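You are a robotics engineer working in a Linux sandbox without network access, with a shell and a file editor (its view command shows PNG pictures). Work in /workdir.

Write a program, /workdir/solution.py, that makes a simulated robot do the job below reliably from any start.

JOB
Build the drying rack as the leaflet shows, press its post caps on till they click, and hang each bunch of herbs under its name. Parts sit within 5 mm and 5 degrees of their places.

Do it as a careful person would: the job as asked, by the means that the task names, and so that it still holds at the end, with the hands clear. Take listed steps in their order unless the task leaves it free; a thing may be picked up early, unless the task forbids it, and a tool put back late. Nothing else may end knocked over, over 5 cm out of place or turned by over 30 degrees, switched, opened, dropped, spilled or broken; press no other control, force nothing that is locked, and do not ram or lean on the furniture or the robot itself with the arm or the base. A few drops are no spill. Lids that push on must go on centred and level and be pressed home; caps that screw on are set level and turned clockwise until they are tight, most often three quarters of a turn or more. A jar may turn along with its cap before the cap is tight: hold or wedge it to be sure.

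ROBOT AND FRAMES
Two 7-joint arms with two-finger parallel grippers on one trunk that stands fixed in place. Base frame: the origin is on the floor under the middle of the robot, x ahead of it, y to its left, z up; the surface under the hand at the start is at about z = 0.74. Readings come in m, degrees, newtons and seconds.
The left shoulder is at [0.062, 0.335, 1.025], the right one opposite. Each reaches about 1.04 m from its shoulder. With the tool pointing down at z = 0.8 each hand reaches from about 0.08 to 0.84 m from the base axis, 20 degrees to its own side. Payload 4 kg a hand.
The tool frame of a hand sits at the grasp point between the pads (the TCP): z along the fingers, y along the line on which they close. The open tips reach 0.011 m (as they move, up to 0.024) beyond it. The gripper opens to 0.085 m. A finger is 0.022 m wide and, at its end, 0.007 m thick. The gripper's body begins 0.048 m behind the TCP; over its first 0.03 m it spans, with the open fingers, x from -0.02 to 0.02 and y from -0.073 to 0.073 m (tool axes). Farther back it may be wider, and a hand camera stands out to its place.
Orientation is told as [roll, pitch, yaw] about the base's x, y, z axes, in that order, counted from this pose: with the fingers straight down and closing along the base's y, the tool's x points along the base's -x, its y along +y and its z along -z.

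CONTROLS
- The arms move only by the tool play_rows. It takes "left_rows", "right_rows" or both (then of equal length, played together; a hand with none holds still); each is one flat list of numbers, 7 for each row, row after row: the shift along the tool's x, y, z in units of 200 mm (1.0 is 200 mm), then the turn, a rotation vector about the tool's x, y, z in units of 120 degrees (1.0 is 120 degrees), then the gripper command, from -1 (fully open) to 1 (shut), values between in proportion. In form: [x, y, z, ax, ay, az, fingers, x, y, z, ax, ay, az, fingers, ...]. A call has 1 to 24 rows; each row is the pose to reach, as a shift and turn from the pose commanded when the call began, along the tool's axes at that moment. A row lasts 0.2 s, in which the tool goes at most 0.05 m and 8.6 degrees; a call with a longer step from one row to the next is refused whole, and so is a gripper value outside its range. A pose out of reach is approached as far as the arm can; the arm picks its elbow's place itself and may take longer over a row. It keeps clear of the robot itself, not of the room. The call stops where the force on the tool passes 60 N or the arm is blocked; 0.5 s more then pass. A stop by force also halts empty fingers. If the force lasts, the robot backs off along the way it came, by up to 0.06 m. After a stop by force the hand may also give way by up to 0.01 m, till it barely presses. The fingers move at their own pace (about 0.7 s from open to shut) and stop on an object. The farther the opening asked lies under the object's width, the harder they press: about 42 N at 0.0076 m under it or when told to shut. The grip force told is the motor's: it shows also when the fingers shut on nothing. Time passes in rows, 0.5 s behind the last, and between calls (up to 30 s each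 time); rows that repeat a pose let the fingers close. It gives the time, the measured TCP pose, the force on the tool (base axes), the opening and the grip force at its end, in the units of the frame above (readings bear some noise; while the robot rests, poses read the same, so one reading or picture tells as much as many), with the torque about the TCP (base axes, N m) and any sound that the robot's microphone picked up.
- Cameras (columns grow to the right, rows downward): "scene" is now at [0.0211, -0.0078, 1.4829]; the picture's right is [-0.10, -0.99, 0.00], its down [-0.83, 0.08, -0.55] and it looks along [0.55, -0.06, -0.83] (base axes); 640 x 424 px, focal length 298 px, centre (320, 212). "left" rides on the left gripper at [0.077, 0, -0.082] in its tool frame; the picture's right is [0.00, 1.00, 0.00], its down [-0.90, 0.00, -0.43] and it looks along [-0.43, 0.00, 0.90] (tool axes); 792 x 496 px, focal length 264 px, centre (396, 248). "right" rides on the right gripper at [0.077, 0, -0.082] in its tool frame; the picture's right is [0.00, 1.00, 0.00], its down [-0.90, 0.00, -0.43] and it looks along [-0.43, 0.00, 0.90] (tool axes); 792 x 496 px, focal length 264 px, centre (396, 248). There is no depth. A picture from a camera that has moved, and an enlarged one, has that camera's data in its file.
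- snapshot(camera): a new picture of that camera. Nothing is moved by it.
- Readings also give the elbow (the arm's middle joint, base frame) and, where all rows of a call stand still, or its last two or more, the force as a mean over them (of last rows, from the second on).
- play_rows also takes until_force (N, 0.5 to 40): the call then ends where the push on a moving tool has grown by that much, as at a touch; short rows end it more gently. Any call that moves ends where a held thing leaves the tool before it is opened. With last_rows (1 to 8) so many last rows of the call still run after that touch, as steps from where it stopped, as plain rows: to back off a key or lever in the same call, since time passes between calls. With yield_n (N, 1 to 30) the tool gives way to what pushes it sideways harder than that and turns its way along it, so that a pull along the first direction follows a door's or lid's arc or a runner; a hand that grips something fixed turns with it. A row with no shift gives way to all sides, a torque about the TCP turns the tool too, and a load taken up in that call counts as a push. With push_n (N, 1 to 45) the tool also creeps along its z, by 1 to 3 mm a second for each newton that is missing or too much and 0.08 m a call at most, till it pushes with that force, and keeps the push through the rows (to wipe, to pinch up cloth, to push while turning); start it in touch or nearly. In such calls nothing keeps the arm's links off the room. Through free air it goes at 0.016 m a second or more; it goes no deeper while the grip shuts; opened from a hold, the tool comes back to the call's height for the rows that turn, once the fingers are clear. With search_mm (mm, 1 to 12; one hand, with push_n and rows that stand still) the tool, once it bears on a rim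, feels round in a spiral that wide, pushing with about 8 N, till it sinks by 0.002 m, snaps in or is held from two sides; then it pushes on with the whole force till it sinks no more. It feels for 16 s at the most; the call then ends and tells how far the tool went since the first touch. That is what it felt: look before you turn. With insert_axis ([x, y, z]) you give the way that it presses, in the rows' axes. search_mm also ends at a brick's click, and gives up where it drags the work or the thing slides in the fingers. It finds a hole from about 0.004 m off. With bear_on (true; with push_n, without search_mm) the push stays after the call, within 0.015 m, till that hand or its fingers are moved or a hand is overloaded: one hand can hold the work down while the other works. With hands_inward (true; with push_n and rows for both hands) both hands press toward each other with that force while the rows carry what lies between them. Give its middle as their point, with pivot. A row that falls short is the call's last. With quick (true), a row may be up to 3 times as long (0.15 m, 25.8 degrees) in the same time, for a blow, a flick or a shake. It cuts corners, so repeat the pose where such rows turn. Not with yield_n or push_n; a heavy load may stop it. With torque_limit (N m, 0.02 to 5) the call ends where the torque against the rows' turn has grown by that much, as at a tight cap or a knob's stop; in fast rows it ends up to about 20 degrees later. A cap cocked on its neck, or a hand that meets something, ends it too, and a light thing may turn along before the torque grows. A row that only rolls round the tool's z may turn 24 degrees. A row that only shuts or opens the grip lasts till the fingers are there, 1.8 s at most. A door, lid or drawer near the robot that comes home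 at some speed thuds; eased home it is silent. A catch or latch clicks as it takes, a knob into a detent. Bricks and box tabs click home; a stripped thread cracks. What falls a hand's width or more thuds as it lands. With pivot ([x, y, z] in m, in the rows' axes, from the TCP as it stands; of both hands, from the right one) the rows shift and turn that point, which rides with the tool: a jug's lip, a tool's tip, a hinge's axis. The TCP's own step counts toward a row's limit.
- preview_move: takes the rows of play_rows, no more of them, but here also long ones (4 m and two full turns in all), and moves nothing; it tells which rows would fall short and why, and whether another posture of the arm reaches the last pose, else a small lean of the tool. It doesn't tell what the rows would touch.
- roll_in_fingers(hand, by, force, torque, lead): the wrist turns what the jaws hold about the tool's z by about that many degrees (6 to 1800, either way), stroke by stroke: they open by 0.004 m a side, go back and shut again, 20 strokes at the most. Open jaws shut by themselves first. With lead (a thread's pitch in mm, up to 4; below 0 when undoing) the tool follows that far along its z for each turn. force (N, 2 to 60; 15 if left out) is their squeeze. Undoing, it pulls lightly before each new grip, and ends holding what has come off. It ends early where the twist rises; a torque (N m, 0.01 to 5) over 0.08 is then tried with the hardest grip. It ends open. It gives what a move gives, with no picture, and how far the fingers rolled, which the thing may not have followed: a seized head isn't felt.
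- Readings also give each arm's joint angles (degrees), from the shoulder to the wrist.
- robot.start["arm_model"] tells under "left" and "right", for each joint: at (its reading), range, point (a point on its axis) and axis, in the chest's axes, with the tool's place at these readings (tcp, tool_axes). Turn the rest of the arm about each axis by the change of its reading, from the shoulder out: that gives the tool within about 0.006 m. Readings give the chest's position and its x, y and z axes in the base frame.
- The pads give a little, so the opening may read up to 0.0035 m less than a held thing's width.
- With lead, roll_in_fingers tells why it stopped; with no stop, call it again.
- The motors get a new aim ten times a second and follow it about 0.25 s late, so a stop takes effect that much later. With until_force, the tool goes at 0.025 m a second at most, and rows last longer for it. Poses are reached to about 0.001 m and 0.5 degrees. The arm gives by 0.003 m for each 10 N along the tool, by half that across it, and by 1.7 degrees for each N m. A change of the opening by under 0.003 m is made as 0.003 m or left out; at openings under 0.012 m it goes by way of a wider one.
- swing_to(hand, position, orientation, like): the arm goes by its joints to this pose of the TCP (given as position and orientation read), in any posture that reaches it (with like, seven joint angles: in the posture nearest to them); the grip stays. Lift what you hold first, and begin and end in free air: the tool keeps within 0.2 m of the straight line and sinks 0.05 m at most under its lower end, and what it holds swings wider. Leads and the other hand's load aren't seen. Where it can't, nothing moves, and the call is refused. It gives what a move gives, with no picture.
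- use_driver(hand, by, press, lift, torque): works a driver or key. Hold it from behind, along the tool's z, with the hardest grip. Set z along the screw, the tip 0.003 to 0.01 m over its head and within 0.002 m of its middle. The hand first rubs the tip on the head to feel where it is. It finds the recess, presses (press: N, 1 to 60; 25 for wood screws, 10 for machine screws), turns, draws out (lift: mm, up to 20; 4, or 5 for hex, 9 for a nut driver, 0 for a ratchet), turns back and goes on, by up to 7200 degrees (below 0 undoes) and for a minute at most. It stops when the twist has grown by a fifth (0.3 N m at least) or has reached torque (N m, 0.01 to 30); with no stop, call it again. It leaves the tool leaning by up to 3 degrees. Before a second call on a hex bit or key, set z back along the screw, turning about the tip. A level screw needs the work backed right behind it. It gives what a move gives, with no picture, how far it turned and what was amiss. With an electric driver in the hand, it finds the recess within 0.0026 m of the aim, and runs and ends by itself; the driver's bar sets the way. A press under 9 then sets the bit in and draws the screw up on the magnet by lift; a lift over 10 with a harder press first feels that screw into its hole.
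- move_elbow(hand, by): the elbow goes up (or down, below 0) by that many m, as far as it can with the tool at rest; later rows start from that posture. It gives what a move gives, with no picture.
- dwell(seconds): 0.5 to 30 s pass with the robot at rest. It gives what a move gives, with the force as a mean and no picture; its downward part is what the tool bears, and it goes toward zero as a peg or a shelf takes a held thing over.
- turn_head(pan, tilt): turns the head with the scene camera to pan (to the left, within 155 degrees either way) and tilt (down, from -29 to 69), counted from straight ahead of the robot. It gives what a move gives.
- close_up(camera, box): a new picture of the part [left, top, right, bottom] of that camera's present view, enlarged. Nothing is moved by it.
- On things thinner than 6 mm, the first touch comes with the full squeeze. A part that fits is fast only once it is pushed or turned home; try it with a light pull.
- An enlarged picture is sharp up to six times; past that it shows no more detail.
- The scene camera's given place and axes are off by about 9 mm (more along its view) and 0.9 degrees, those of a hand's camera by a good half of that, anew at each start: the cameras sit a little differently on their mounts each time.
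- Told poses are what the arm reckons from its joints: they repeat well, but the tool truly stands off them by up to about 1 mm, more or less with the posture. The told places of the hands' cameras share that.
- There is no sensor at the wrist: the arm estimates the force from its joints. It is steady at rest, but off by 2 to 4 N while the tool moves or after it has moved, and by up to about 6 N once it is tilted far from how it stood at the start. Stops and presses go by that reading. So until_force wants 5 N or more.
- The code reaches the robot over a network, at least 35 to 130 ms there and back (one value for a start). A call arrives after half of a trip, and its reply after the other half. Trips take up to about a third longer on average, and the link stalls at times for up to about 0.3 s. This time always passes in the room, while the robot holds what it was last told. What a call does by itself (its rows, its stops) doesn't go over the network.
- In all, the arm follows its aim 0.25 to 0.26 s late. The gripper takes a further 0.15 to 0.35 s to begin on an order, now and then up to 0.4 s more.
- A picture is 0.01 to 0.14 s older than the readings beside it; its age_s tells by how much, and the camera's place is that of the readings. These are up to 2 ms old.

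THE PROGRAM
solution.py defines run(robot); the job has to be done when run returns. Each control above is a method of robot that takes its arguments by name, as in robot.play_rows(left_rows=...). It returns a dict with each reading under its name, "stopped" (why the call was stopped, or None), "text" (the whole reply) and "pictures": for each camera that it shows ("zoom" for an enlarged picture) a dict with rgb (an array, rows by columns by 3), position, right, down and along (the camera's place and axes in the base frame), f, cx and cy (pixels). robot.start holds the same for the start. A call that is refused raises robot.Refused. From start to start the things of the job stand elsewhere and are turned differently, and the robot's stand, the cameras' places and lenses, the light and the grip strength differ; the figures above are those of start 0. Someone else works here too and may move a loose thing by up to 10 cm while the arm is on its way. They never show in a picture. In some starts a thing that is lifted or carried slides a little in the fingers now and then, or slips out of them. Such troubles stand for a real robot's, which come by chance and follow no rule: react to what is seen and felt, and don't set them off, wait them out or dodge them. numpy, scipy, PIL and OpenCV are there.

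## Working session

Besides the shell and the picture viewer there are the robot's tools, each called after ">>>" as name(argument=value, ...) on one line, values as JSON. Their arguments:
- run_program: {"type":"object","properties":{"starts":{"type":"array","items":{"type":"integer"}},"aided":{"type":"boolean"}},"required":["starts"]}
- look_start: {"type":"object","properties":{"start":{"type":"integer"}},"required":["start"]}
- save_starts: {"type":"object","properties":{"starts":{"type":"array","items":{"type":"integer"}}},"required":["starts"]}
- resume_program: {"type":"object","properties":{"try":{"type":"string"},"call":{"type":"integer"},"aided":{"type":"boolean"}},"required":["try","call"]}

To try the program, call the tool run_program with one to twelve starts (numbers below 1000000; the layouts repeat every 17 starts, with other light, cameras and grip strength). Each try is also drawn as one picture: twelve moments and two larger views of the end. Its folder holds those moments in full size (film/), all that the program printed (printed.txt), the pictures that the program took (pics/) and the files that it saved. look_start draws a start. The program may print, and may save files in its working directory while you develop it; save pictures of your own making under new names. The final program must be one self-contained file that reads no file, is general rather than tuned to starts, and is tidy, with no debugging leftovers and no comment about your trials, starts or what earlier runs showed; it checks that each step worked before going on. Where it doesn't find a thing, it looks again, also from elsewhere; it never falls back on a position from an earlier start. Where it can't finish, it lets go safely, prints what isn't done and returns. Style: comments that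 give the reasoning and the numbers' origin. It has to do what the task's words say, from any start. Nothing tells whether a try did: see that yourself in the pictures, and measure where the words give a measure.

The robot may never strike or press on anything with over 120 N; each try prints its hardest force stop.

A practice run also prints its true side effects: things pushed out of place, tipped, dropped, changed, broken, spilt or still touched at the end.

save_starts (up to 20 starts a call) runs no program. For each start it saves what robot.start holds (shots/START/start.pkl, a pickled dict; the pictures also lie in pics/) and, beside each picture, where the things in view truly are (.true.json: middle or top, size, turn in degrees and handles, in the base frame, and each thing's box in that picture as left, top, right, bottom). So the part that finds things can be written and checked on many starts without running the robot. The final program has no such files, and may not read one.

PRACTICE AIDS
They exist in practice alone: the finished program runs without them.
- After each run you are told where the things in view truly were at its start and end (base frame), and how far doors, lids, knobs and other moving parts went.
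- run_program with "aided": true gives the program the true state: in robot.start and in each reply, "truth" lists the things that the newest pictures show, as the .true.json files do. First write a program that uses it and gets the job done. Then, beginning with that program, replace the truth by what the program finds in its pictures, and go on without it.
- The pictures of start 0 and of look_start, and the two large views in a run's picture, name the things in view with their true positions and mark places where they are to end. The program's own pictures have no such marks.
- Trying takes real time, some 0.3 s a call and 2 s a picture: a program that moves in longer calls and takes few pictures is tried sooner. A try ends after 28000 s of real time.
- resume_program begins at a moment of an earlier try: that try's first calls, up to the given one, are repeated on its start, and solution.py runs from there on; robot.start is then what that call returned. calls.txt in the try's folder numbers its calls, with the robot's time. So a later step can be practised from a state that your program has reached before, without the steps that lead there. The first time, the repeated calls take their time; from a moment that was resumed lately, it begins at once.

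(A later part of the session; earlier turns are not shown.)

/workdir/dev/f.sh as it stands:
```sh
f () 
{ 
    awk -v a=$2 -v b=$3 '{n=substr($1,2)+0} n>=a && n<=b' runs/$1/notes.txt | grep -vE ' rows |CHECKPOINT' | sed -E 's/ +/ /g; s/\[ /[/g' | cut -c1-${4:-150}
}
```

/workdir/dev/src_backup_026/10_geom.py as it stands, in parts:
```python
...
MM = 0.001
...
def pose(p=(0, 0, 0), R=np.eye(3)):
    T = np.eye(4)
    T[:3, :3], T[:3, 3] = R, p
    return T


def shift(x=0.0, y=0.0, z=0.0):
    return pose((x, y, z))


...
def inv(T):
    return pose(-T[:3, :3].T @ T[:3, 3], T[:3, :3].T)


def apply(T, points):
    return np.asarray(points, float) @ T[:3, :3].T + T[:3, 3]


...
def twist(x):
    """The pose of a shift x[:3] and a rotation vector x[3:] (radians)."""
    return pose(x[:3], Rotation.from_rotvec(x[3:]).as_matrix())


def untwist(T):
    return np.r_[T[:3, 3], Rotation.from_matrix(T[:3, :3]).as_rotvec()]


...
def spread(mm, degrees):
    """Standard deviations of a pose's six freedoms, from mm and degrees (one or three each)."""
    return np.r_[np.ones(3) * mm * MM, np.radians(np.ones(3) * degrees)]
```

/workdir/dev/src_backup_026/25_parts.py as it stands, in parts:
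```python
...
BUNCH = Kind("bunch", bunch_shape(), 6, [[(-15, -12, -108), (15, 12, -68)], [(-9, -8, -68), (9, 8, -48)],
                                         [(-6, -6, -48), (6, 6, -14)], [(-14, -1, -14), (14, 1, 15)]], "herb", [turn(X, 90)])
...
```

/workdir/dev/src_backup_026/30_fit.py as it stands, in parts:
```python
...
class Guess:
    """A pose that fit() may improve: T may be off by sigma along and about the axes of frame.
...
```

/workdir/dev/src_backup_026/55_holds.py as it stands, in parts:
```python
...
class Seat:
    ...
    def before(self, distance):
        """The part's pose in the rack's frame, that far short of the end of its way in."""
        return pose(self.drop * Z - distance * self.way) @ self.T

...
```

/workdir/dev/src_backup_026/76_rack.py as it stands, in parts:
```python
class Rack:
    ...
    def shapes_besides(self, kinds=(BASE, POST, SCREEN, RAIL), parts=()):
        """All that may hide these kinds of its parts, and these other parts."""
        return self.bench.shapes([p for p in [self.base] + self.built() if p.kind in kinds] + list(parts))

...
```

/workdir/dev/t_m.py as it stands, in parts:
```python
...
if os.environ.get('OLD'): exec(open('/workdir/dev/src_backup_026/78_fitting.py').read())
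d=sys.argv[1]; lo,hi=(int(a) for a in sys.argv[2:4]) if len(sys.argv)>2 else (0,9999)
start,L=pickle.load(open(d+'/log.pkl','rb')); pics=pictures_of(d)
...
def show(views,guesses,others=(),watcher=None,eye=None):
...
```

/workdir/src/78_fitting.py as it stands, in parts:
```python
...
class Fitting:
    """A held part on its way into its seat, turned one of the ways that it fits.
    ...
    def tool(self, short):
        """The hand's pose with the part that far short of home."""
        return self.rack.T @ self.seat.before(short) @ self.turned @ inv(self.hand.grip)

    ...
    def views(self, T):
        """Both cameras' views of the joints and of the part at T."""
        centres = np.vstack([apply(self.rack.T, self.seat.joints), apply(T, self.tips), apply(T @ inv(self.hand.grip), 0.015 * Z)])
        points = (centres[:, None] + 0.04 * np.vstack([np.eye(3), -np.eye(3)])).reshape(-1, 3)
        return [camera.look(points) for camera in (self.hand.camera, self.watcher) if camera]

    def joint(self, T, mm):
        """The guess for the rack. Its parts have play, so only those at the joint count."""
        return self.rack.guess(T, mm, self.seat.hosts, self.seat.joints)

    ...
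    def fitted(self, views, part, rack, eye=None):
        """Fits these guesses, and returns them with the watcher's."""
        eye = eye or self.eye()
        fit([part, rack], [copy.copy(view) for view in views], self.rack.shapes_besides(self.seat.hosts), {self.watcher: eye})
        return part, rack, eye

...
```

```bash
cd /workdir && cat > dev/cmp_m.py <<'E'
import re,sys,glob,numpy as np
def load(f):
    R={}; sh=0
    for l in open(f):
        if l.startswith(' '): sh+=1; continue
        m=re.match(r'(\S+) (\d+) (\w+) (\d) (\w+) part (\S+) (\d+) rack (\S+) (\d+) score (\S+) slip \[(.*?)\] eye \[(.*?)\] off \[(.*?)\]',l)
        if not m: print(l[:100].rstrip()); continue
        g=m.groups(); R[g[0],int(g[1])]=dict(kind=g[2],k=g[3],ph=g[4],p=float(g[5]),pn=int(g[6]),r=float(g[7]),rn=int(g[8]),s=float(g[9]),slip=np.array(g[10].split(),float),eye=np.array(g[11].split(),float),off=np.array(g[12].split(),float),sh=sh); sh=0
    return R
if __name__=='__main__':
  n=0
  for f in sorted(glob.glob('/tmp/m/new*.txt')):
    N,O=load(f),load(f.replace('new','old'))
    for k in N:
        a,b=O.get(k),N[k]; n+=1
        if a and not (k[0].endswith('71') and k[1]>520) and (b['sh'] or np.abs(a['off']-b['off']).max()>0.9):
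            print(k[0][-2:],k[1],b['kind'],b['k'],b['ph'],'sh',b['sh'],'|',a['p'],a['r'],int(a['s']),'->',b['p'],b['r'],int(b['s']),'d',np.round(b['off']-a['off'],1),'eye',b['eye'])
  print(n)
E
python3 dev/cmp_m.py | sed -E 's/ +/ /g; s/\[ /[/g'
```

```text
71 69 post 2 meas sh 1 | 0.96 0.49 80 -> 0.93 0.55 89 d [-0.6 0.1 -0.6] eye [0.5 2.1 2. ]
71 140 key 2 F sh 1 | 0.77 0.79 117 -> 0.77 0.77 118 d [0. 1.2 -0.1] eye [3. 0.9 0.4]
71 246 key 2 meas sh 1 | 0.77 0.88 128 -> 0.83 0.9 152 d [0.2 3.7 -2.2] eye [2.3 0.2 3.3]
71 250 key 2 aim sh 0 | 0.74 0.86 129 -> 0.82 0.95 158 d [0.2 4.6 -2.9] eye [2.4 0.3 3.4]
71 254 key 2 push sh 0 | 0.74 0.69 75 -> 0.88 0.73 106 d [0.2 4.5 -2.7] eye [2.2 0.4 3.4]
71 265 key 2 meas sh 0 | 0.74 0.87 125 -> 0.84 0.94 152 d [0.3 4.5 0. ] eye [2.4 0.5 3.8]
71 268 key 2 aim sh 0 | 0.73 0.84 111 -> 0.85 0.94 151 d [0.3 4.3 0. ] eye [2.5 0.6 3.8]
71 272 key 2 push sh 0 | 0.74 0.93 112 -> 0.86 0.94 140 d [0.1 3.5 0.2] eye [2.6 0.4 3.9]
71 275 key 2 push sh 0 | 0.58 0.64 33 -> 0.82 0.64 52 d [0.2 4.1 1.2] eye [2.7 0.5 3.9]
71 307 key 2 F sh 1 | 0.76 0.93 90 -> 0.77 0.93 108 d [0.1 -2.4 0.6] eye [1. -1.1 3.2]
71 323 key 2 push sh 0 | 0.74 0.57 49 -> 0.75 0.57 42 d [0.5 -1.3 1.2] eye [1.3 -1.3 3. ]
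72 135 key 2 F sh 1 | 0.77 0.73 114 -> 0.78 0.73 119 d [-0.3 0.8 0.2] eye [3. -0.2 0.2]
72 149 key 2 push sh 0 | 0.72 0.56 43 -> 0.72 0.58 55 d [0.2 0.7 -1.2] eye [2.4 -0.2 0.7]
72 241 key 2 meas sh 1 | 0.74 0.92 116 -> 0.81 0.95 132 d [-0.1 3.1 -0.6] eye [2.7 -0.7 2.3]
72 247 key 2 aim sh 0 | 0.77 0.92 121 -> 0.83 0.95 135 d [-0.1 2.5 -0.6] eye [2.6 -0.8 2.3]
72 474 bunch 2 F sh 2 | 0.78 0.7 98 -> 0.78 0.76 118 d [-0.6 0.4 1. ] eye [-0.6 1.2 -2.3]
72 478 bunch 2 meas sh 1 | 0.79 0.7 109 -> 0.7 0.84 136 d [0. 1.8 1.2] eye [2.5 1.2 -0.5]
72 482 bunch 2 push sh 0 | 0.76 0.66 106 -> 0.68 0.86 158 d [0.1 1.7 1. ] eye [2.5 1. -0.5]
72 485 bunch 2 push sh 0 | 0.62 0.73 102 -> 0.64 0.88 152 d [0.2 0.5 2.8] eye [2.6 1.1 -0.5]
72 623 bunch 2 F sh 1 | 0.64 0.77 128 -> 0.61 0.77 125 d [-1.1 -0.3 -3.9] eye [-0.3 -5.2 -2.1]
72 627 bunch 2 meas sh 0 | 0.76 0.86 146 -> 0.75 0.8 137 d [-1.6 0.4 -3.7] eye [-0.4 -5.4 -2.1]
72 632 bunch 2 push sh 0 | 0.64 0.84 139 -> 0.55 0.82 128 d [-1. 0.4 -2.8] eye [-0.4 -5.2 -2.1]
72 635 bunch 2 push sh 0 | 0.65 0.88 130 -> 0.62 0.83 127 d [-0.1 0.7 -4.5] eye [-0.5 -5.1 -2.3]
72 677 bunch 2 F sh 2 | 0.7 0.54 67 -> 0.77 0.67 96 d [-5.9 0.3 -0.1] eye [2.2 0.3 1.9]
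72 681 bunch 2 meas sh 0 | 0.62 0.59 80 -> 0.71 0.77 119 d [-5.8 0.1 0.2] eye [2.2 0.3 2. ]
72 685 bunch 2 aim sh 0 | 0.68 0.62 94 -> 0.72 0.81 127 d [-5.2 2.5 -2.1] eye [2. 0.3 2. ]
72 689 bunch 2 aim sh 0 | 0.72 0.61 93 -> 0.78 0.77 129 d [-5.2 2. -2.5] eye [2. 0.3 2.1]
73 70 post 2 meas sh 1 | 0.91 0.59 70 -> 0.91 0.61 82 d [-0.5 0.1 -0.7] eye [0.1 2.4 3.1]
73 171 key 2 meas sh 1 | 0.65 0.77 93 -> 0.72 0.74 112 d [-0.1 0.3 0. ] eye [0.6 -2. -4. ]
73 184 key 2 push sh 0 | 0.69 0.52 47 -> 0.75 0.56 42 d [-1.5 -1.4 0.4] eye [0.8 -1.7 -3.7]
73 251 key 2 F sh 1 | 0.7 0.8 95 -> 0.73 0.89 118 d [0.1 4.2 -0.9] eye [3. -0.5 2.6]
73 255 key 2 meas sh 0 | 0.71 0.9 115 -> 0.78 0.93 134 d [-0.1 0.4 -1.2] eye [3. -0.5 2.7]
73 259 key 2 aim sh 0 | 0.77 0.89 116 -> 0.85 0.92 130 d [0. -0.1 -1. ] eye [3.1 -0.4 2.7]
73 266 key 2 push sh 0 | 0.67 0.8 54 -> 0.73 0.81 56 d [1. -1. -2.2] eye [3. -0.3 2.9]
73 284 key 2 F sh 1 | 0.78 0.79 83 -> 0.71 0.84 96 d [-0.7 -0.7 -0.6] eye [0.2 -2.4 1.3]
73 299 key 2 push sh 0 | 0.73 0.48 35 -> 0.76 0.49 35 d [0.8 -1.2 0.1] eye [0.5 -2.1 1.3]
73 302 key 2 push sh 0 | 0.74 0.45 31 -> 0.77 0.47 32 d [0.3 -1.3 0.1] eye [0.4 -2.1 1.2]
73 489 cap 2 F sh 1 | 0.64 0.73 47 -> 0.73 0.73 51 d [-0.2 1.2 0.5] eye [-3.4 -0.6 -1.6]
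73 505 cap 2 aim sh 0 | 0.7 0.88 68 -> 0.69 0.87 67 d [-0.1 1. 0.4] eye [-3.4 -0.2 -1.6]
73 510 cap 2 push sh 0 | 0.74 0.87 66 -> 0.73 0.88 66 d [0. 1.3 0.4] eye [-3.4 -0.2 -1.6]
73 687 bunch 2 F sh 2 | 0.76 0.65 106 -> 0.81 0.68 117 d [0.2 -0.2 0.1] eye [-0.8 2.2 1.8]
73 691 bunch 2 meas sh 0 | 0.83 0.58 79 -> 0.8 0.67 133 d [0.5 -3.8 0.4] eye [-0.6 2.4 2. ]
73 695 bunch 2 aim sh 0 | 0.78 0.59 89 -> 0.8 0.68 133 d [0.5 -3.6 0.6] eye [-0.3 2.4 2. ]
73 699 bunch 2 push sh 0 | 0.83 0.6 103 -> 0.82 0.69 141 d [0.4 -3.2 1. ] eye [0.1 2.4 2.1]
73 702 bunch 2 push sh 0 | 0.76 0.62 108 -> 0.75 0.72 155 d [0.4 -3.6 1.3] eye [0.5 2.3 2.1]
75 102 post 2 meas sh 0 | 0.89 0.57 84 -> 0.88 0.62 81 d [0.3 -0.1 -1.2] eye [-0.4 1.2 0.8]
75 254 key 2 F sh 1 | 0.77 0.87 121 -> 0.74 0.88 125 d [-0.1 -0.4 0.9] eye [1.8 -0.9 3.1]
75 692 bunch 2 F sh 1 | 0.7 0.71 140 -> 0.79 0.78 161 d [-0.2 -0.8 -1.1] eye [0.3 0. 2.9]
75 696 bunch 2 meas sh 0 | 0.66 0.71 145 -> 0.74 0.88 204 d [0. -0.8 -1. ] eye [0.2 0.1 3. ]
80 158 key 2 meas sh 1 | 0.74 0.76 148 -> 0.74 0.79 164 d [-0.1 1. -0.1] eye [2.2 -0.3 0.2]
80 220 screen 2 meas sh 1 | 0.76 0.88 134 -> 0.76 0.85 152 d [0.9 -2.5 0.2] eye [0.3 -0.9 -3.1]
80 225 screen 2 push sh 0 | 0.74 0.81 109 -> 0.75 0.78 137 d [0.1 -2.3 0.8] eye [0.3 -0.7 -3. ]
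80 230 screen 2 push sh 0 | 0.86 0.78 83 -> 0.91 0.77 88 d [1.4 -1.9 1.4] eye [0.2 -0.5 -2.9]
82 195 screen 2 F sh 1 | 0.65 0.71 78 -> 0.66 0.59 82 d [0.3 -1.8 0.5] eye [-1.4 0.6 -2.2]
82 202 screen 2 meas sh 0 | 0.67 0.74 82 -> 0.67 0.66 76 d [0.3 -1.2 0.6] eye [-1.2 0.5 -2.1]
82 240 key 2 F sh 2 | 0.8 0.82 95 -> 0.73 0.83 94 d [0.5 -0.3 -0.6] eye [3.2 -1.7 3.5]
83 129 key 2 F sh 1 | 0.72 0.78 124 -> 0.72 0.78 125 d [-0.1 0.1 0.1] eye [3.6 -0.4 -0.5]
83 349 screen 2 F sh 1 | 0.59 0.72 58 -> 0.66 0.74 65 d [0.9 -0.4 0.9] eye [-0.6 0.7 -2.8]
83 381 screen 2 push sh 0 | 0.78 0.59 76 -> 0.79 0.65 73 d [0.3 1.2 0.1] eye [-0.6 0.9 -2.7]
84 100 post 2 meas sh 1 | 0.86 0.64 73 -> 0.87 0.68 84 d [0.2 -0.1 0. ] eye [0.4 1.7 3.4]
84 165 key 2 F sh 1 | 0.86 0.7 113 -> 0.81 0.82 133 d [0.1 -1. -0.3] eye [0.8 0.8 4.1]
84 264 key 2 F sh 1 | 0.88 0.83 107 -> 0.76 0.87 119 d [-0.5 -4.7 0.9] eye [0.1 0.1 4.8]
84 268 key 2 meas sh 0 | 0.86 0.84 110 -> 0.81 0.89 128 d [0.1 -1. 0.4] eye [0.1 0.3 4.9]
84 329 key 2 meas sh 1 | 0.85 0.71 98 -> 0.74 0.9 118 d [0.1 -0.7 -0.4] eye [0.1 0.4 4.7]
84 338 key 2 push sh 0 | 0.82 0.52 44 -> 0.82 0.63 54 d [-1.3 -0.5 1.3] eye [-0.1 0.6 4.8]
84 639 bunch 2 F sh 1 | 0.69 0.72 107 -> 0.7 0.72 112 d [-0.1 -0.5 1. ] eye [-0.1 -1.4 0.6]
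605
```

```bash
cd /workdir && OLD=1 PIC=1 python3 dev/t_m.py runs/026_start72 620 628 | sed -E 's/ +/ /g; s/\[ /[/g'; cp /tmp/fit_627.jpg /tmp/o627.jpg; PIC=1 python3 dev/t_m.py runs/026_start72 620 628 | sed -E 's/ +/ /g; s/\[ /[/g'; python3 -c "
import cv2,numpy as np
cv2.imwrite('/workdir/pics/m.png',np.vstack([cv2.imread(f) for f in ('/tmp/o627.jpg','/tmp/fit_627.jpg')]))"; . dev/f.sh; f 026_start72 620 700 170 | grep -vE "confirm|took|swing"
```

```text
026_start72 623 bunch 2 F part 0.64 102 rack 0.77 343 score 128 slip [-3.7 0.1 2.1 0.4 3.1 -0.7] eye [-1.2 -1.7 -2.9] off [1.2 55.2 -1.7] 3.9 
026_start72 627 bunch 2 meas part 0.76 102 rack 0.86 335 score 146 slip [-0.1 -0.1 0.3 -0.1 -0.3 -0.2] eye [-1.2 -1.7 -3.1] off [0.5 32.7 0. ] 2.9 
 [-0. -0. -3.] -2.8 114.2 12.6 112.1
026_start72 623 bunch 2 F part 0.61 102 rack 0.77 349 score 125 slip [-3.1 0.1 1.8 3.2 2.6 0.1] eye [-0.3 -5.2 -2.1] off [0.1 54.9 -5.6] 4.4 
026_start72 627 bunch 2 meas part 0.75 102 rack 0.8 346 score 137 slip [0.4 0. 0.6 0.8 -1.7 -0.1] eye [-0.4 -5.4 -2.1] off [-1.1 33.1 -3.7] 4.5 
[620 1142s] watch 25 [-0.92 0.28 -0.29]
[621 1142s] rack 0 0.54 671 [-6.02 1.09 -0.15 0.06 0.07 -0.05]
[623 1142s] measure 2 0.64 0.77 343 [-3.74 0.08 2.13 0.35 3.09 -0.67] [0.97 -0.9 0.5 -0.09 -0.19 -0.48] [-1.16 -1.66 -2.87]
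[627 1147s] measure 2 0.76 0.86 335 [-0.12 -0.08 0.28 -0.14 -0.31 -0.2 ] [0.33 -0.05 0.06 0.02 -0.03 -0.07] [-1.23 -1.65 -3.13]
[627 1147s] aim 12.0 [0.69 -0.49 0.03]
[630 1153s] pushed 12.0 11.59 [-2.6 0.8 -1.6]
[632 1153s] measure 2 0.64 0.84 344 [-1.24 -0.18 0.84 -3.3 1.08 -0.02] [5. 0.16 -0.13 0.22 0.11 0.26] [-1.19 -1.34 -3.23]
[632 1153s] reach 12.0 10.62 [10.75 -4.33 -0.48]
[633 1157s] pushed 0.0 -0.33 [-2. 0. -1.8]
[635 1157s] measure 2 0.65 0.88 322 [3.05 -0.22 1.72 -1.72 -0.22 0.33] [0.07 0.24 0.03 0.01 0.02 -0.02] [-1.39 -1.32 -3.36]
[635 1157s] reach 0.0 -0.25 [-0.15 -4.1 3.16]
[640 1163s] holds the bunch for peg 5 0.59 121 0.72 [-3.7 -0.48 -1.42 0.57 4.25 4.11]
[640 1163s] aside bunch 16 4.64 [0.41 -0.37 0.75]
[656 1205s] fill the bunch for peg 6 left 3.55 [0.41 -0.37 0.75]
[674 1246s] watch 22 [-0.85 0.53 -0.02]
[675 1246s] rack 0 0.65 591 [-6.41 -0.35 -0.82 -0.18 0.04 0.24]
[677 1246s] measure 2 0.7 0.54 319 [-0.63 0.1 0.62 -1.84 -2.23 0.55] [0.04 -1.86 -0.52 -0.18 0.17 0.71] [-0.59 -0.39 -0.06]
[681 1251s] measure 2 0.62 0.59 361 [0.07 -0.03 0.65 -1.67 2.29 0.74] [0.22 -0.15 0.04 0.08 -0.01 -0.2 ] [-0.65 -0.43 -0.08]
[681 1251s] aim 12.0 [0.88 0.35 1.25]
[685 1255s] measure 2 0.68 0.62 385 [-1.83 0.14 1.26 3.76 -3.59 -0.9 ] [-0.34 -0. 0.09 -0.02 -0. -0.06] [-0.51 -0.34 -0.07]
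[685 1255s] aim 4.0 [-1.75 0.93 2.23]
[689 1258s] measure 2 0.72 0.61 396 [-0.12 0.11 1.89 -0.4 4.28 0.21] [0.12 -0.06 0.03 0.03 -0.01 0.08] [-0.56 -0.3 -0.06]
[689 1258s] aim 4.0 [0.4 -0.09 1.05]
[692 1265s] pushed 12.0 11.73 [-1.4 -0.1 -1.1]
[694 1265s] measure 2 0.66 0.8 386 [1.41 -0.02 -0.57 -2.55 0.41 0.87] [-4.64 7.09 -0.26 -0.15 0.04 1.01] [0.05 -0.2 0.05]
[694 1265s] reach 12.0 19.84 [19.58 5.35 -2.15]
[697 1268s] measure 2 0.7 0.73 390 [-0.44 -0.15 -0.54 0.54 -0.49 -1.02] [-0.78 -4.71 -0.42 0.2 -0.13 -0.95] [0.4 -0.17 0.07]
```

View /workdir/pics/m.png

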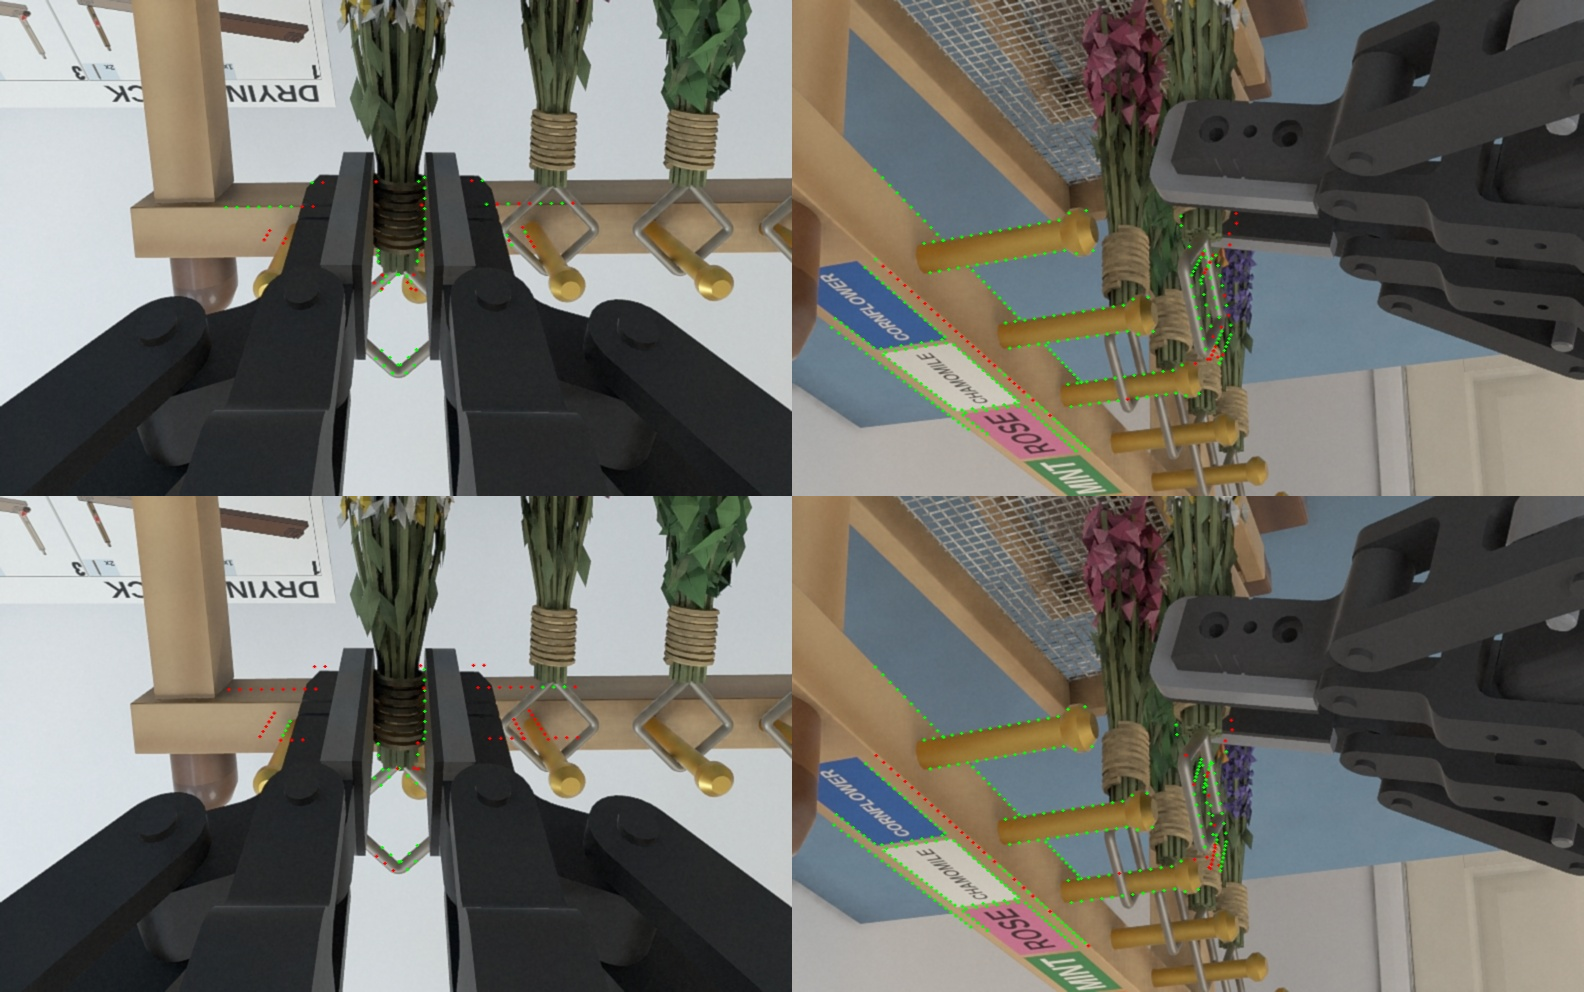

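```bash
cd /workdir && cat > /tmp/brute.py <<'E'
def measure(self,mm,pushed=0.0):
    hand=self.hand; views=self.views(hand.tool@hand.grip); was,pads=hand.tool@hand.grip,hand.tool@shift(z=0.015)
    rng=np.random.default_rng(0); R=[]; roll=4.0 if self.part.kind is BUNCH else 0.7
    for i in range(250):
        T=pads@twist(rng.normal(size=6)*spread((1.5,0,1.5),(0,3,0)))@inv(pads)@was
        d=rng.normal(size=3)*2.5*MM; e=rng.normal(size=3)*(3,3,0.5)*MM
        eye=Guess(None,pose(d@views[1].T[:3,:3]),spread(1.0,0.15),np.eye(4))
        p,r,y=self.fitted(views,Guess(self.part.kind.shape,T,spread((1,.6,1),(roll,1.5,.7)),pads),self.joint(pose(d+e)@self.rack.T,1.5),eye)
        off=(apply(r.T@self.seat.before(0)@self.turned,self.tips)-apply(p.T,self.tips)).mean(0)@self.rack.T[:3,:3]/MM
        R.append((p.score+r.score,p,r,y,off))
    R.sort(key=lambda t:-t[0])
    for s,p,r,y,off in R[:12]: print(round(s),round(p.share,2),round(r.share,2),'off',off,'eye',untwist(y.T)/spread(1,1),'slip',(untwist(inv(pads)@p.T@inv(was)@pads)/spread(1,1))[[0,2,4]])
    s,p,r,y,off=R[0]; show(views,[p,r],self.rack.shapes_besides(self.seat.hosts),self.watcher,y); sys.exit()
Fitting.measure=measure
E
sed -i "s/^d=sys.argv\[1\]; lo,hi/if os.environ.get('X'): exec(open(os.environ['X']).read())\nd=sys.argv[1]; lo,hi/" dev/t_m.py; (X=/tmp/brute.py PIC=1 python3 dev/t_m.py runs/026_start72 620 628 > /tmp/b1.txt & X=/tmp/brute.py PIC=1 python3 dev/t_m.py runs/026_start72 675 678 > /tmp/b2.txt; wait); cat /tmp/b1.txt /tmp/b2.txt | sed -E 's/ +/ /g; s/\[ /[/g'; python3 -c "
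import cv2,numpy as np
cv2.imwrite('/workdir/pics/m.png',np.vstack([cv2.imread(f) for f in ('/tmp/fit_623.jpg','/tmp/fit_677.jpg')]))"
```

```text
143 0.7 0.81 off [-4.08 55.29 -1.06] eye [1.52 -0.9 1.64 0.01 0.01 0.15] slip [-2.34 2.09 0.64]
142 0.72 0.81 off [-3.95 55.08 -1.16] eye [2.41 -0.87 1.37 0.04 -0.11 0.1 ] slip [-2.25 1.58 1.63]
139 0.69 0.81 off [-2.99 55.37 -1.26] eye [1.92 -1.63 -0.19 0.01 0.05 0.16] slip [-1.68 1.11 1.19]
137 0.73 0.77 off [-4.25 56.13 0.65] eye [4.23 -0.51 0.41 0.08 -0.17 0.19] slip [0.28 -0.97 3.13]
136 0.75 0.76 off [-0.78 53.88 -0.05] eye [3.71 -1.01 -3.11 0.07 -0.07 0.12] slip [-1.32 -0.94 4.43]
136 0.66 0.83 off [-3.9 56.58 3.05] eye [0.7 -0.18 1.84 0.08 -0.01 0.17] slip [1.31 3.22 0.07]
136 0.68 0.79 off [-3.05 55.1 -0.88] eye [1.99 -1.26 0.84 0.06 -0.02 0.14] slip [-1.9 2.06 -0.08]
136 0.64 0.79 off [2.95 54.57 -0.96] eye [1.6 -2.92 -5.73 0.01 -0.1 0.15] slip [-1.95 1.47 0.38]
135 0.62 0.81 off [2.77 54.51 0.96] eye [-1.57 -1.99 -5.34 0.02 0.11 0.17] slip [-0.94 1.81 5.64]
135 0.66 0.79 off [-3.56 55.26 0.28] eye [2. -0.78 0.07 0.08 0.1 0.17] slip [-0.88 2.09 -0.66]
134 0.61 0.81 off [-4.72 56.45 2.05] eye [-2.05 1.11 2.19 0.06 0.16 0.19] slip [-1.12 4.01 2.02]
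134 0.68 0.78 off [-0.15 54.98 -0.59] eye [3.43 -2.17 -3.05 0.06 -0.14 0.13] slip [-0.54 -1.04 4.2 ]
94 0.81 0.63 off [-5.77 58.86 0.52] eye [2.29 -0.21 4.19 0.08 -0.06 0.2 ] slip [-0.53 1.26 -1.3 ]
88 0.74 0.64 off [-5.42 58.98 0.84] eye [2.51 -0.68 3.26 -0.02 -0.07 0.11] slip [-0.98 1.13 -1.69]
88 0.75 0.67 off [-5.78 58.79 0.54] eye [1.92 0.25 1.89 0.1 -0.05 0.29] slip [-0.65 0.96 -1.88]
80 0.72 0.62 off [-5.43 61.03 -0.56] eye [1.33 -1.18 5.69 0.02 -0.16 0.23] slip [-0.35 0.42 -1.09]
80 0.72 0.6 off [-5.78 59.01 0.91] eye [2.99 -0.74 5.48 0. -0.07 0.07] slip [-0.42 2.12 1.28]
79 0.7 0.65 off [-5.59 61.17 -0.64] eye [1.18 -0.85 2.41 -0.03 -0.05 0.22] slip [0.23 0.99 1.71]
77 0.62 0.67 off [-5.39 61.52 -1.21] eye [1.92 -0.28 2.53 0.06 -0.12 0.22] slip [0.47 -0.2 0.84]
75 0.62 0.67 off [-5.56 61.46 -0.71] eye [1.13 -1.03 2.91 -0.03 -0.07 0.17] slip [-0.03 0.61 0.77]
72 0.76 0.63 off [-5.41 59.04 -0.09] eye [4.68 0.81 0.18 0.04 -0.21 0.14] slip [0.72 0.43 1.95]
71 0.67 0.66 off [-5.21 61.59 -1.02] eye [0.76 -0.63 0.17 -0.02 -0.1 0.2 ] slip [-0.1 -0.17 -0.84]
71 0.67 0.64 off [-5.38 58.69 0.72] eye [3.24 0.78 0.48 0.05 -0.02 0.26] slip [-0.66 -0.69 -1.74]
69 0.69 0.66 off [-5.51 63.53 -3.86] eye [0.71 -0.8 0.15 -0.06 0.01 0.15] slip [2.52 -1.72 2.9 ]
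```

View /workdir/pics/m.png

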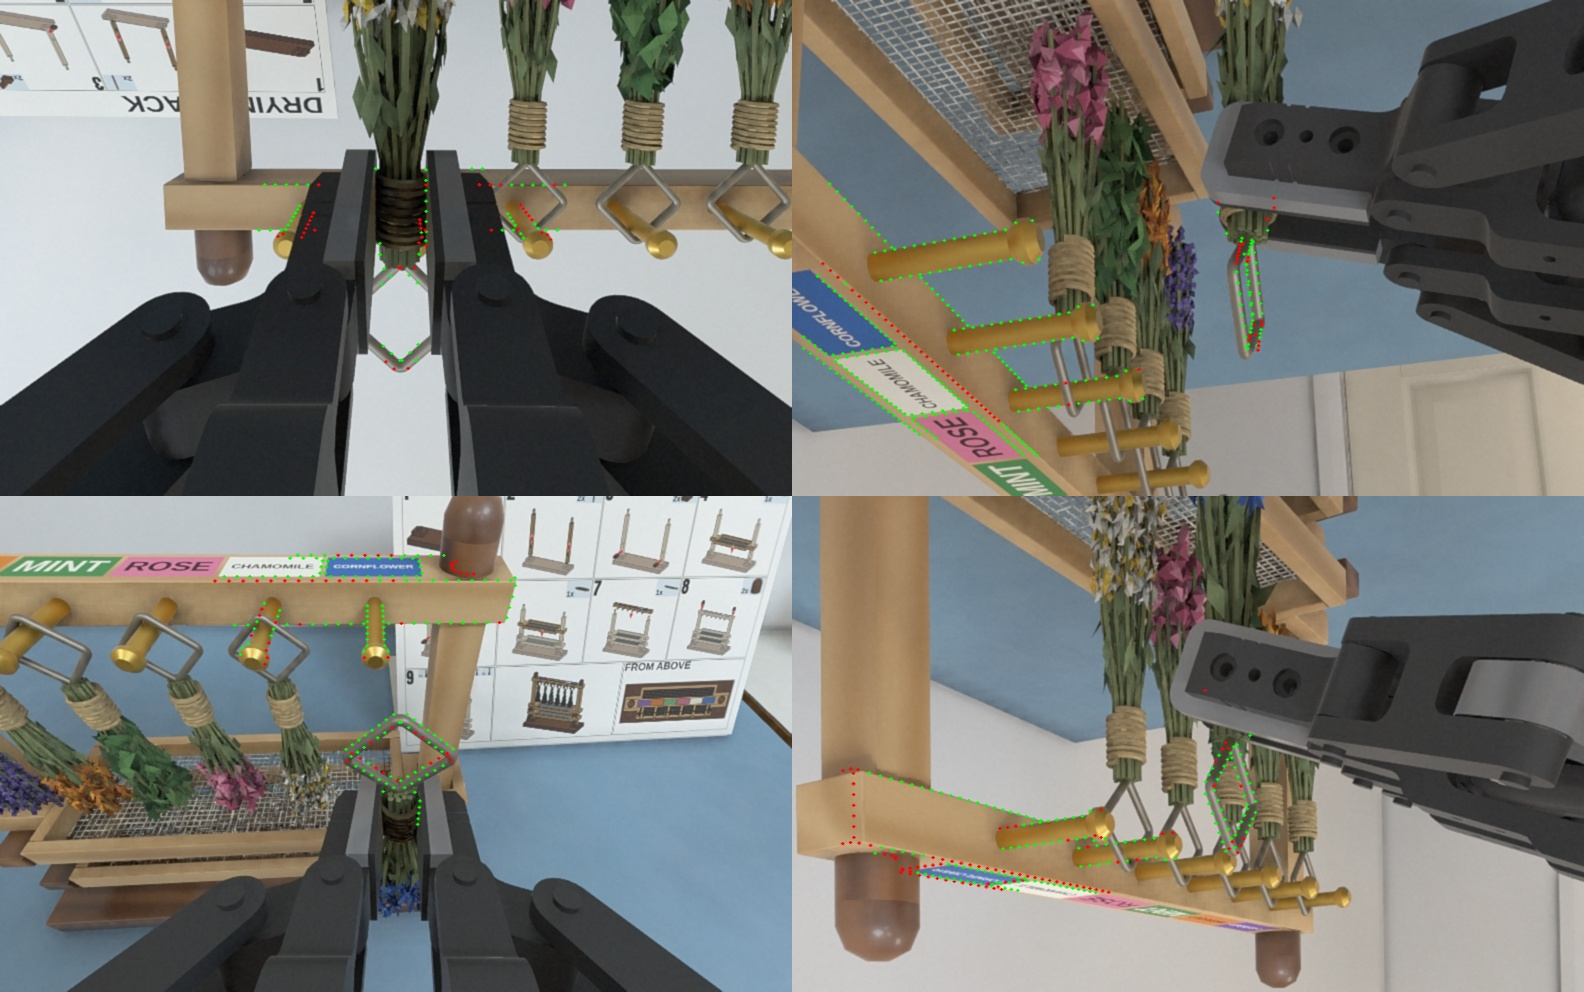

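```bash
cd /workdir && ls src dev && wc -l src/* && cat src/78_fitting.py
```

```text
dev:
ba.pkl
ba.py
ba2.py
ba3.py
build.py
cmp_m.py
e1.py
e2.py
e3.py
ed.py
f.sh
load.py
mini.py
models0.py
mont.py
n.sh
names.py
o.sh
old_fit.py
old_shape.py
ortho.py
pad.py
pic.py
replay.py
s1.pkl
s10.pkl
s12.pkl
s13.pkl
s7.pkl
s9.pkl
show.py
src_backup_013
src_backup_016
src_backup_020
src_backup_023
src_backup_026
state.py
states.txt
stats.py
t_as.py
t_as2.py
t_c.py
t_cap.py
t_cf.py
t_e.py
t_e2.py
t_e3.py
t_elbow.py
t_h.py
t_holds.py
t_k.py
t_k2.py
t_k3.py
t_key.py
t_kin.py
t_l.py
t_lab.py
t_m.py
t_map.py
t_p2.py
t_pad.py
t_pad2.py
t_pad3.py
t_park.py
t_plan.py
t_pr.py
t_reach.py
t_sim.py
t_st.py
t_sv.py
t_sw.py
t_w.py
t_way.py
t_why.py
tail.py
truth.py
x_survey.py

src:
10_geom.py
20_shape.py
25_parts.py
30_fit.py
35_find.py
40_kin.py
45_clear.py
50_hand.py
55_holds.py
60_bench.py
70_handling.py
75_site.py
76_rack.py
78_fitting.py
80_build.py
    79 src/10_geom.py
   122 src/20_shape.py
   168 src/25_parts.py
   229 src/30_fit.py
   237 src/35_find.py
   115 src/40_kin.py
    52 src/45_clear.py
   344 src/50_hand.py
   102 src/55_holds.py
   179 src/60_bench.py
   285 src/70_handling.py
    51 src/75_site.py
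    97 src/76_rack.py
   195 src/78_fitting.py
   319 src/80_build.py
  2574 total
# ---------------------------------------------------------------- putting a part into its seat

class Fitting:
    """A held part on its way into its seat, turned one of the ways that it fits.

    The rack slides on the table at about 4 N, less than the arm can feel, and a part may turn in
    the fingers. So every step is judged from pictures that show the part and the rack together,
    in which the cameras' errors cancel. watcher is the other hand's camera, looking on from the side."""

    def __init__(self, rack, hand, seat, turned):
        self.rack, self.hand, self.seat, self.turned, self.part = rack, hand, seat, turned, hand.load
        self.tips = apply(inv(seat.before(seat.depth) @ turned), seat.joints)  # where the part meets the rack
        self.watcher, self.drift = None, None  # drift corrects the watcher's place in its present posture

    @property
    def way(self):
        return self.rack.T[:3, :3] @ self.seat.way

    def tool(self, short):
        """The hand's pose with the part that far short of home."""
        return self.rack.T @ self.seat.before(short) @ self.turned @ inv(self.hand.grip)

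    def course(self):
        return [self.rack.T @ T @ self.turned @ inv(self.hand.grip) for T in self.seat.course()]

    def offsets(self, short=0.0):
        """From each tip to where it belongs with the part that far short of home."""
        return apply(self.tool(short) @ self.hand.grip, self.tips) - apply(self.hand.tool @ self.hand.grip, self.tips)

    @property
    def short(self):
        return np.max(self.offsets() @ self.way)

    def clear(self):
        """Whether the hand stays off the rack and the other parts with the grip as it is."""
        balls = placed(hand_balls(self.hand.width + 6 * MM), straight(self.course(), 0.01))
        return self.rack.bench.obstacles().gap(balls).min() > 0

    def ease(self):
        """What it costs the arm to go this way in; infinite if it can't."""
        return self.hand.ease(self.course(), self.rack.bench.obstacles()) if self.clear() else np.inf

    # ---- measuring

    def views(self, T):
        """Both cameras' views of the joints and of the part at T."""
        centres = np.vstack([apply(self.rack.T, self.seat.joints), apply(T, self.tips), apply(T @ inv(self.hand.grip), 0.015 * Z)])
        points = (centres[:, None] + 0.04 * np.vstack([np.eye(3), -np.eye(3)])).reshape(-1, 3)
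        return [camera.look(points) for camera in (self.hand.camera, self.watcher) if camera]

    def joint(self, T, mm):
        """The guess for the rack. Its parts have play, so only those at the joint count."""
        return self.rack.guess(T, mm, self.seat.hosts, self.seat.joints)

    def eye(self):
        """The guess for the watcher's drift, which stays the same once it has been found."""
        if self.drift is None:
            return Guess(None, np.eye(4), spread(1.0, 0.15), np.eye(4))
        return Guess(None, self.drift, spread(0.3, 0.03), np.eye(4))

    def fitted(self, views, part, rack, eye=None):
        """Fits these guesses, and returns them with the watcher's."""
        eye = eye or self.eye()
        fit([part, rack], [copy.copy(view) for view in views], self.rack.shapes_besides(self.seat.hosts), {self.watcher: eye})
        return part, rack, eye

    def measure(self, mm, pushed=0.0):
        """Finds the grip and the rack anew. The rack's place is known to some mm, unless it has
        been pushed along. Edges have false rests, so the fit starts over from whatever may have
        happened, and a new result counts if it is clearly better."""
        hand = self.hand
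        joints = self.seat.joints  # dev
        views = self.views(hand.tool @ hand.grip)
        was, pads = hand.tool @ hand.grip, hand.tool @ shift(z=0.015)
        roll = 4.0 if self.part.kind is BUNCH else 0.7  # its round neck rolls between the pads

        def held(T, slid=0.8, turned=1.0):
            return Guess(self.part.kind.shape, T, spread((slid, 0.6, slid), (roll, turned, 0.7)), pads)

        def better(new, old):
            new, old = (sum(guess.score for guess in guesses) for guesses in (new, old))
            return new > old + 1 + 0.1 * abs(old)

        best = self.fitted(views, held(was), self.joint(self.rack.T, mm))
        for moved in np.arange(0, pushed + 4 * MM, 5 * MM):
            other = self.fitted(views, held(was), self.joint(pose(moved * self.way) @ self.rack.T, 4.0))
            best = other if better(other[1:2], best[1:2]) else best
        # The two arms may disagree by some mm. One camera then matches only the part and the
        # other only the rack, till the rack and the watcher are shifted together.
        if self.watcher and self.short > self.seat.depth + 2 * MM:
            for move in 3 * MM * np.array([Z, -Z, X, -X, Y, -Y]):
                eye = Guess(None, pose(move @ views[1].T[:3, :3]) @ best[2].T, spread(1.0, 0.15), np.eye(4))
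                other = self.fitted(views, held(was), self.joint(pose(move) @ best[1].T, 1.5), eye)
                if better(other[:2], best[:2]):
                    note("shifted", move / MM, best[0].score, best[1].score, other[0].score, other[1].score)  # dev
                    best, self.drift = other, eye.T
        # The pads fix a part's place across them; along them it may have slid and turned.
        slips = [turn(Y, angle) for angle in (0, 5, -5, 10, -10, 15, -15, 20, -20)]
        for slip in slips + [pose(way * 6 * MM) for way in (-X, -Z, X, Z)]:
            other = self.fitted(views, held(pads @ slip @ inv(pads) @ was, 2.0, 2.5), self.joint(best[1].T, mm))
            best = other if better(other[:1], best[:1]) else best
        part, rack, eye = self.fitted(views, held(best[0].T), self.joint(best[1].T, 1.0))
        note("measure", len(views), part.share, rack.share, rack.shown, untwist(inv(pads) @ part.T @ inv(was) @ pads) / spread(1, 1),  # dev
             untwist(inv(self.rack.T @ pose(joints.mean(0))) @ rack.T @ pose(joints.mean(0))) / spread(1, 1), untwist(eye.T)[:3] / MM)  # dev
        show(views, [part, rack], self.rack.shapes_besides(self.seat.hosts), self.watcher, eye)  # dev
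        if part.share < 0.42:
            raise Trouble(f"the {self.part.kind.name} can't be made out in the fingers")
        hand.grip, self.drift = inv(hand.tool) @ part.T, eye.T
        if rack.share > 0.35:
            self.rack.stands_at(rack.T)
        elif rack.shown > 15 or self.short < self.seat.depth + 0.025:  # further off, the joint may be out of view
            raise Astray("the rack is not where it stood")

    # ---- moving

    def hone(self, short):
        self.hand.hone(self.tool(short), apply(self.hand.grip, self.tips))

    def aim(self):
        """Brings the part to 4 mm before the joint, in line with it."""
        depth = self.seat.depth
        self.measure(2.0)
        for gap in (0.012, 0.004, 0.004):
            if not self.clear():
                raise Trouble(f"the {self.part.kind.name} sits too askew in the fingers")
            self.hone(depth + gap)
            self.measure(0.7)
            note("aim", gap / MM, self.offsets(depth + gap).ravel() / MM)  # dev
            if np.linalg.norm(self.offsets(depth + gap), axis=1).max() < 1 * MM:
                break
        self.hone(depth + 0.004)

    def push(self, short):
        """Pushes on till the part is that far short of home. A stop after some progress may be
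        mere friction. The long way down the posts goes faster."""
        for _ in range(5):
            before = self.short
            far = before - short > 0.06
            move = self.offsets(short + 0.01 * far).mean(0) @ self.way * self.way
            stopped = self.hand.feel(move, 7, 5 * MM if far else 1.5 * MM)
            if (not stopped and not far) or before - self.short < 2.5 * MM:
                break
        note("pushed", short / MM, self.short / MM, self.hand.read("wrist_force"))  # dev

    def reach(self, short, slack):
        """Pushes and looks till the part is within slack of that far from home, and tells whether
        it got there. Pushing 2 mm further takes up the play of the posts, where there is a stop to meet."""
        for _ in range(3):
            before = self.short
            self.push(short - 2 * MM * (not self.seat.drop))
            self.measure(0.7, pushed=(before - self.short) * (self.way[2] > -0.5))
            note("reach", short / MM, self.short / MM, self.offsets().ravel() / MM)  # dev
            if self.short < short + slack:
                return True
            if self.short > min(before - 1 * MM, self.seat.depth - 2 * MM):
                break
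        return False

    def insert(self):
        """Tries once to get the part home, and tells whether it is. The first push is short, so
        that a miss shifts the rack by less than a centimetre."""
        self.aim()
        entered = self.reach(self.seat.depth - self.seat.entry, 3 * MM)
        if not entered and self.part.kind is POST:  # its foot has 0.4 mm of room, finer than one camera can tell
            self.hand.grope(self.way)
            self.measure(1.5)
            note("groped", self.short / MM, self.offsets().ravel() / MM)  # dev
            entered = self.short < self.seat.depth - 5 * MM
        return entered and (self.short < self.seat.slack or self.reach(0, self.seat.slack))

    def withdraw(self):
        """Draws the part straight back to 15 mm before the joint."""
        self.hand.go(pose(min(0, self.offsets(self.seat.depth + 0.015).mean(0) @ self.way) * self.way) @ self.hand.tool, 0.006)

    def complete(self):
        """Gets the part home and lets it go. After a try that fails it is drawn back."""
        for _ in range(4):
            try:
                home = self.insert()
            except Trouble:
                if not self.hand.emptied:
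                    self.withdraw()
                raise
            if home:
                if self.part.kind is BUNCH:
                    self.hand.go(shift(z=-self.seat.drop) @ self.hand.tool, 0.004)
                return self.hand.let_go()
            self.withdraw()
        raise Trouble(f"{self.seat.name} won't go home")

    def holds(self):
        """Whether the part has stayed in its seat without the hand."""
        return self.rack.holds(self.part, self.seat, self.views(self.rack.T @ self.seat.T @ self.turned), {self.watcher: self.eye()})
```

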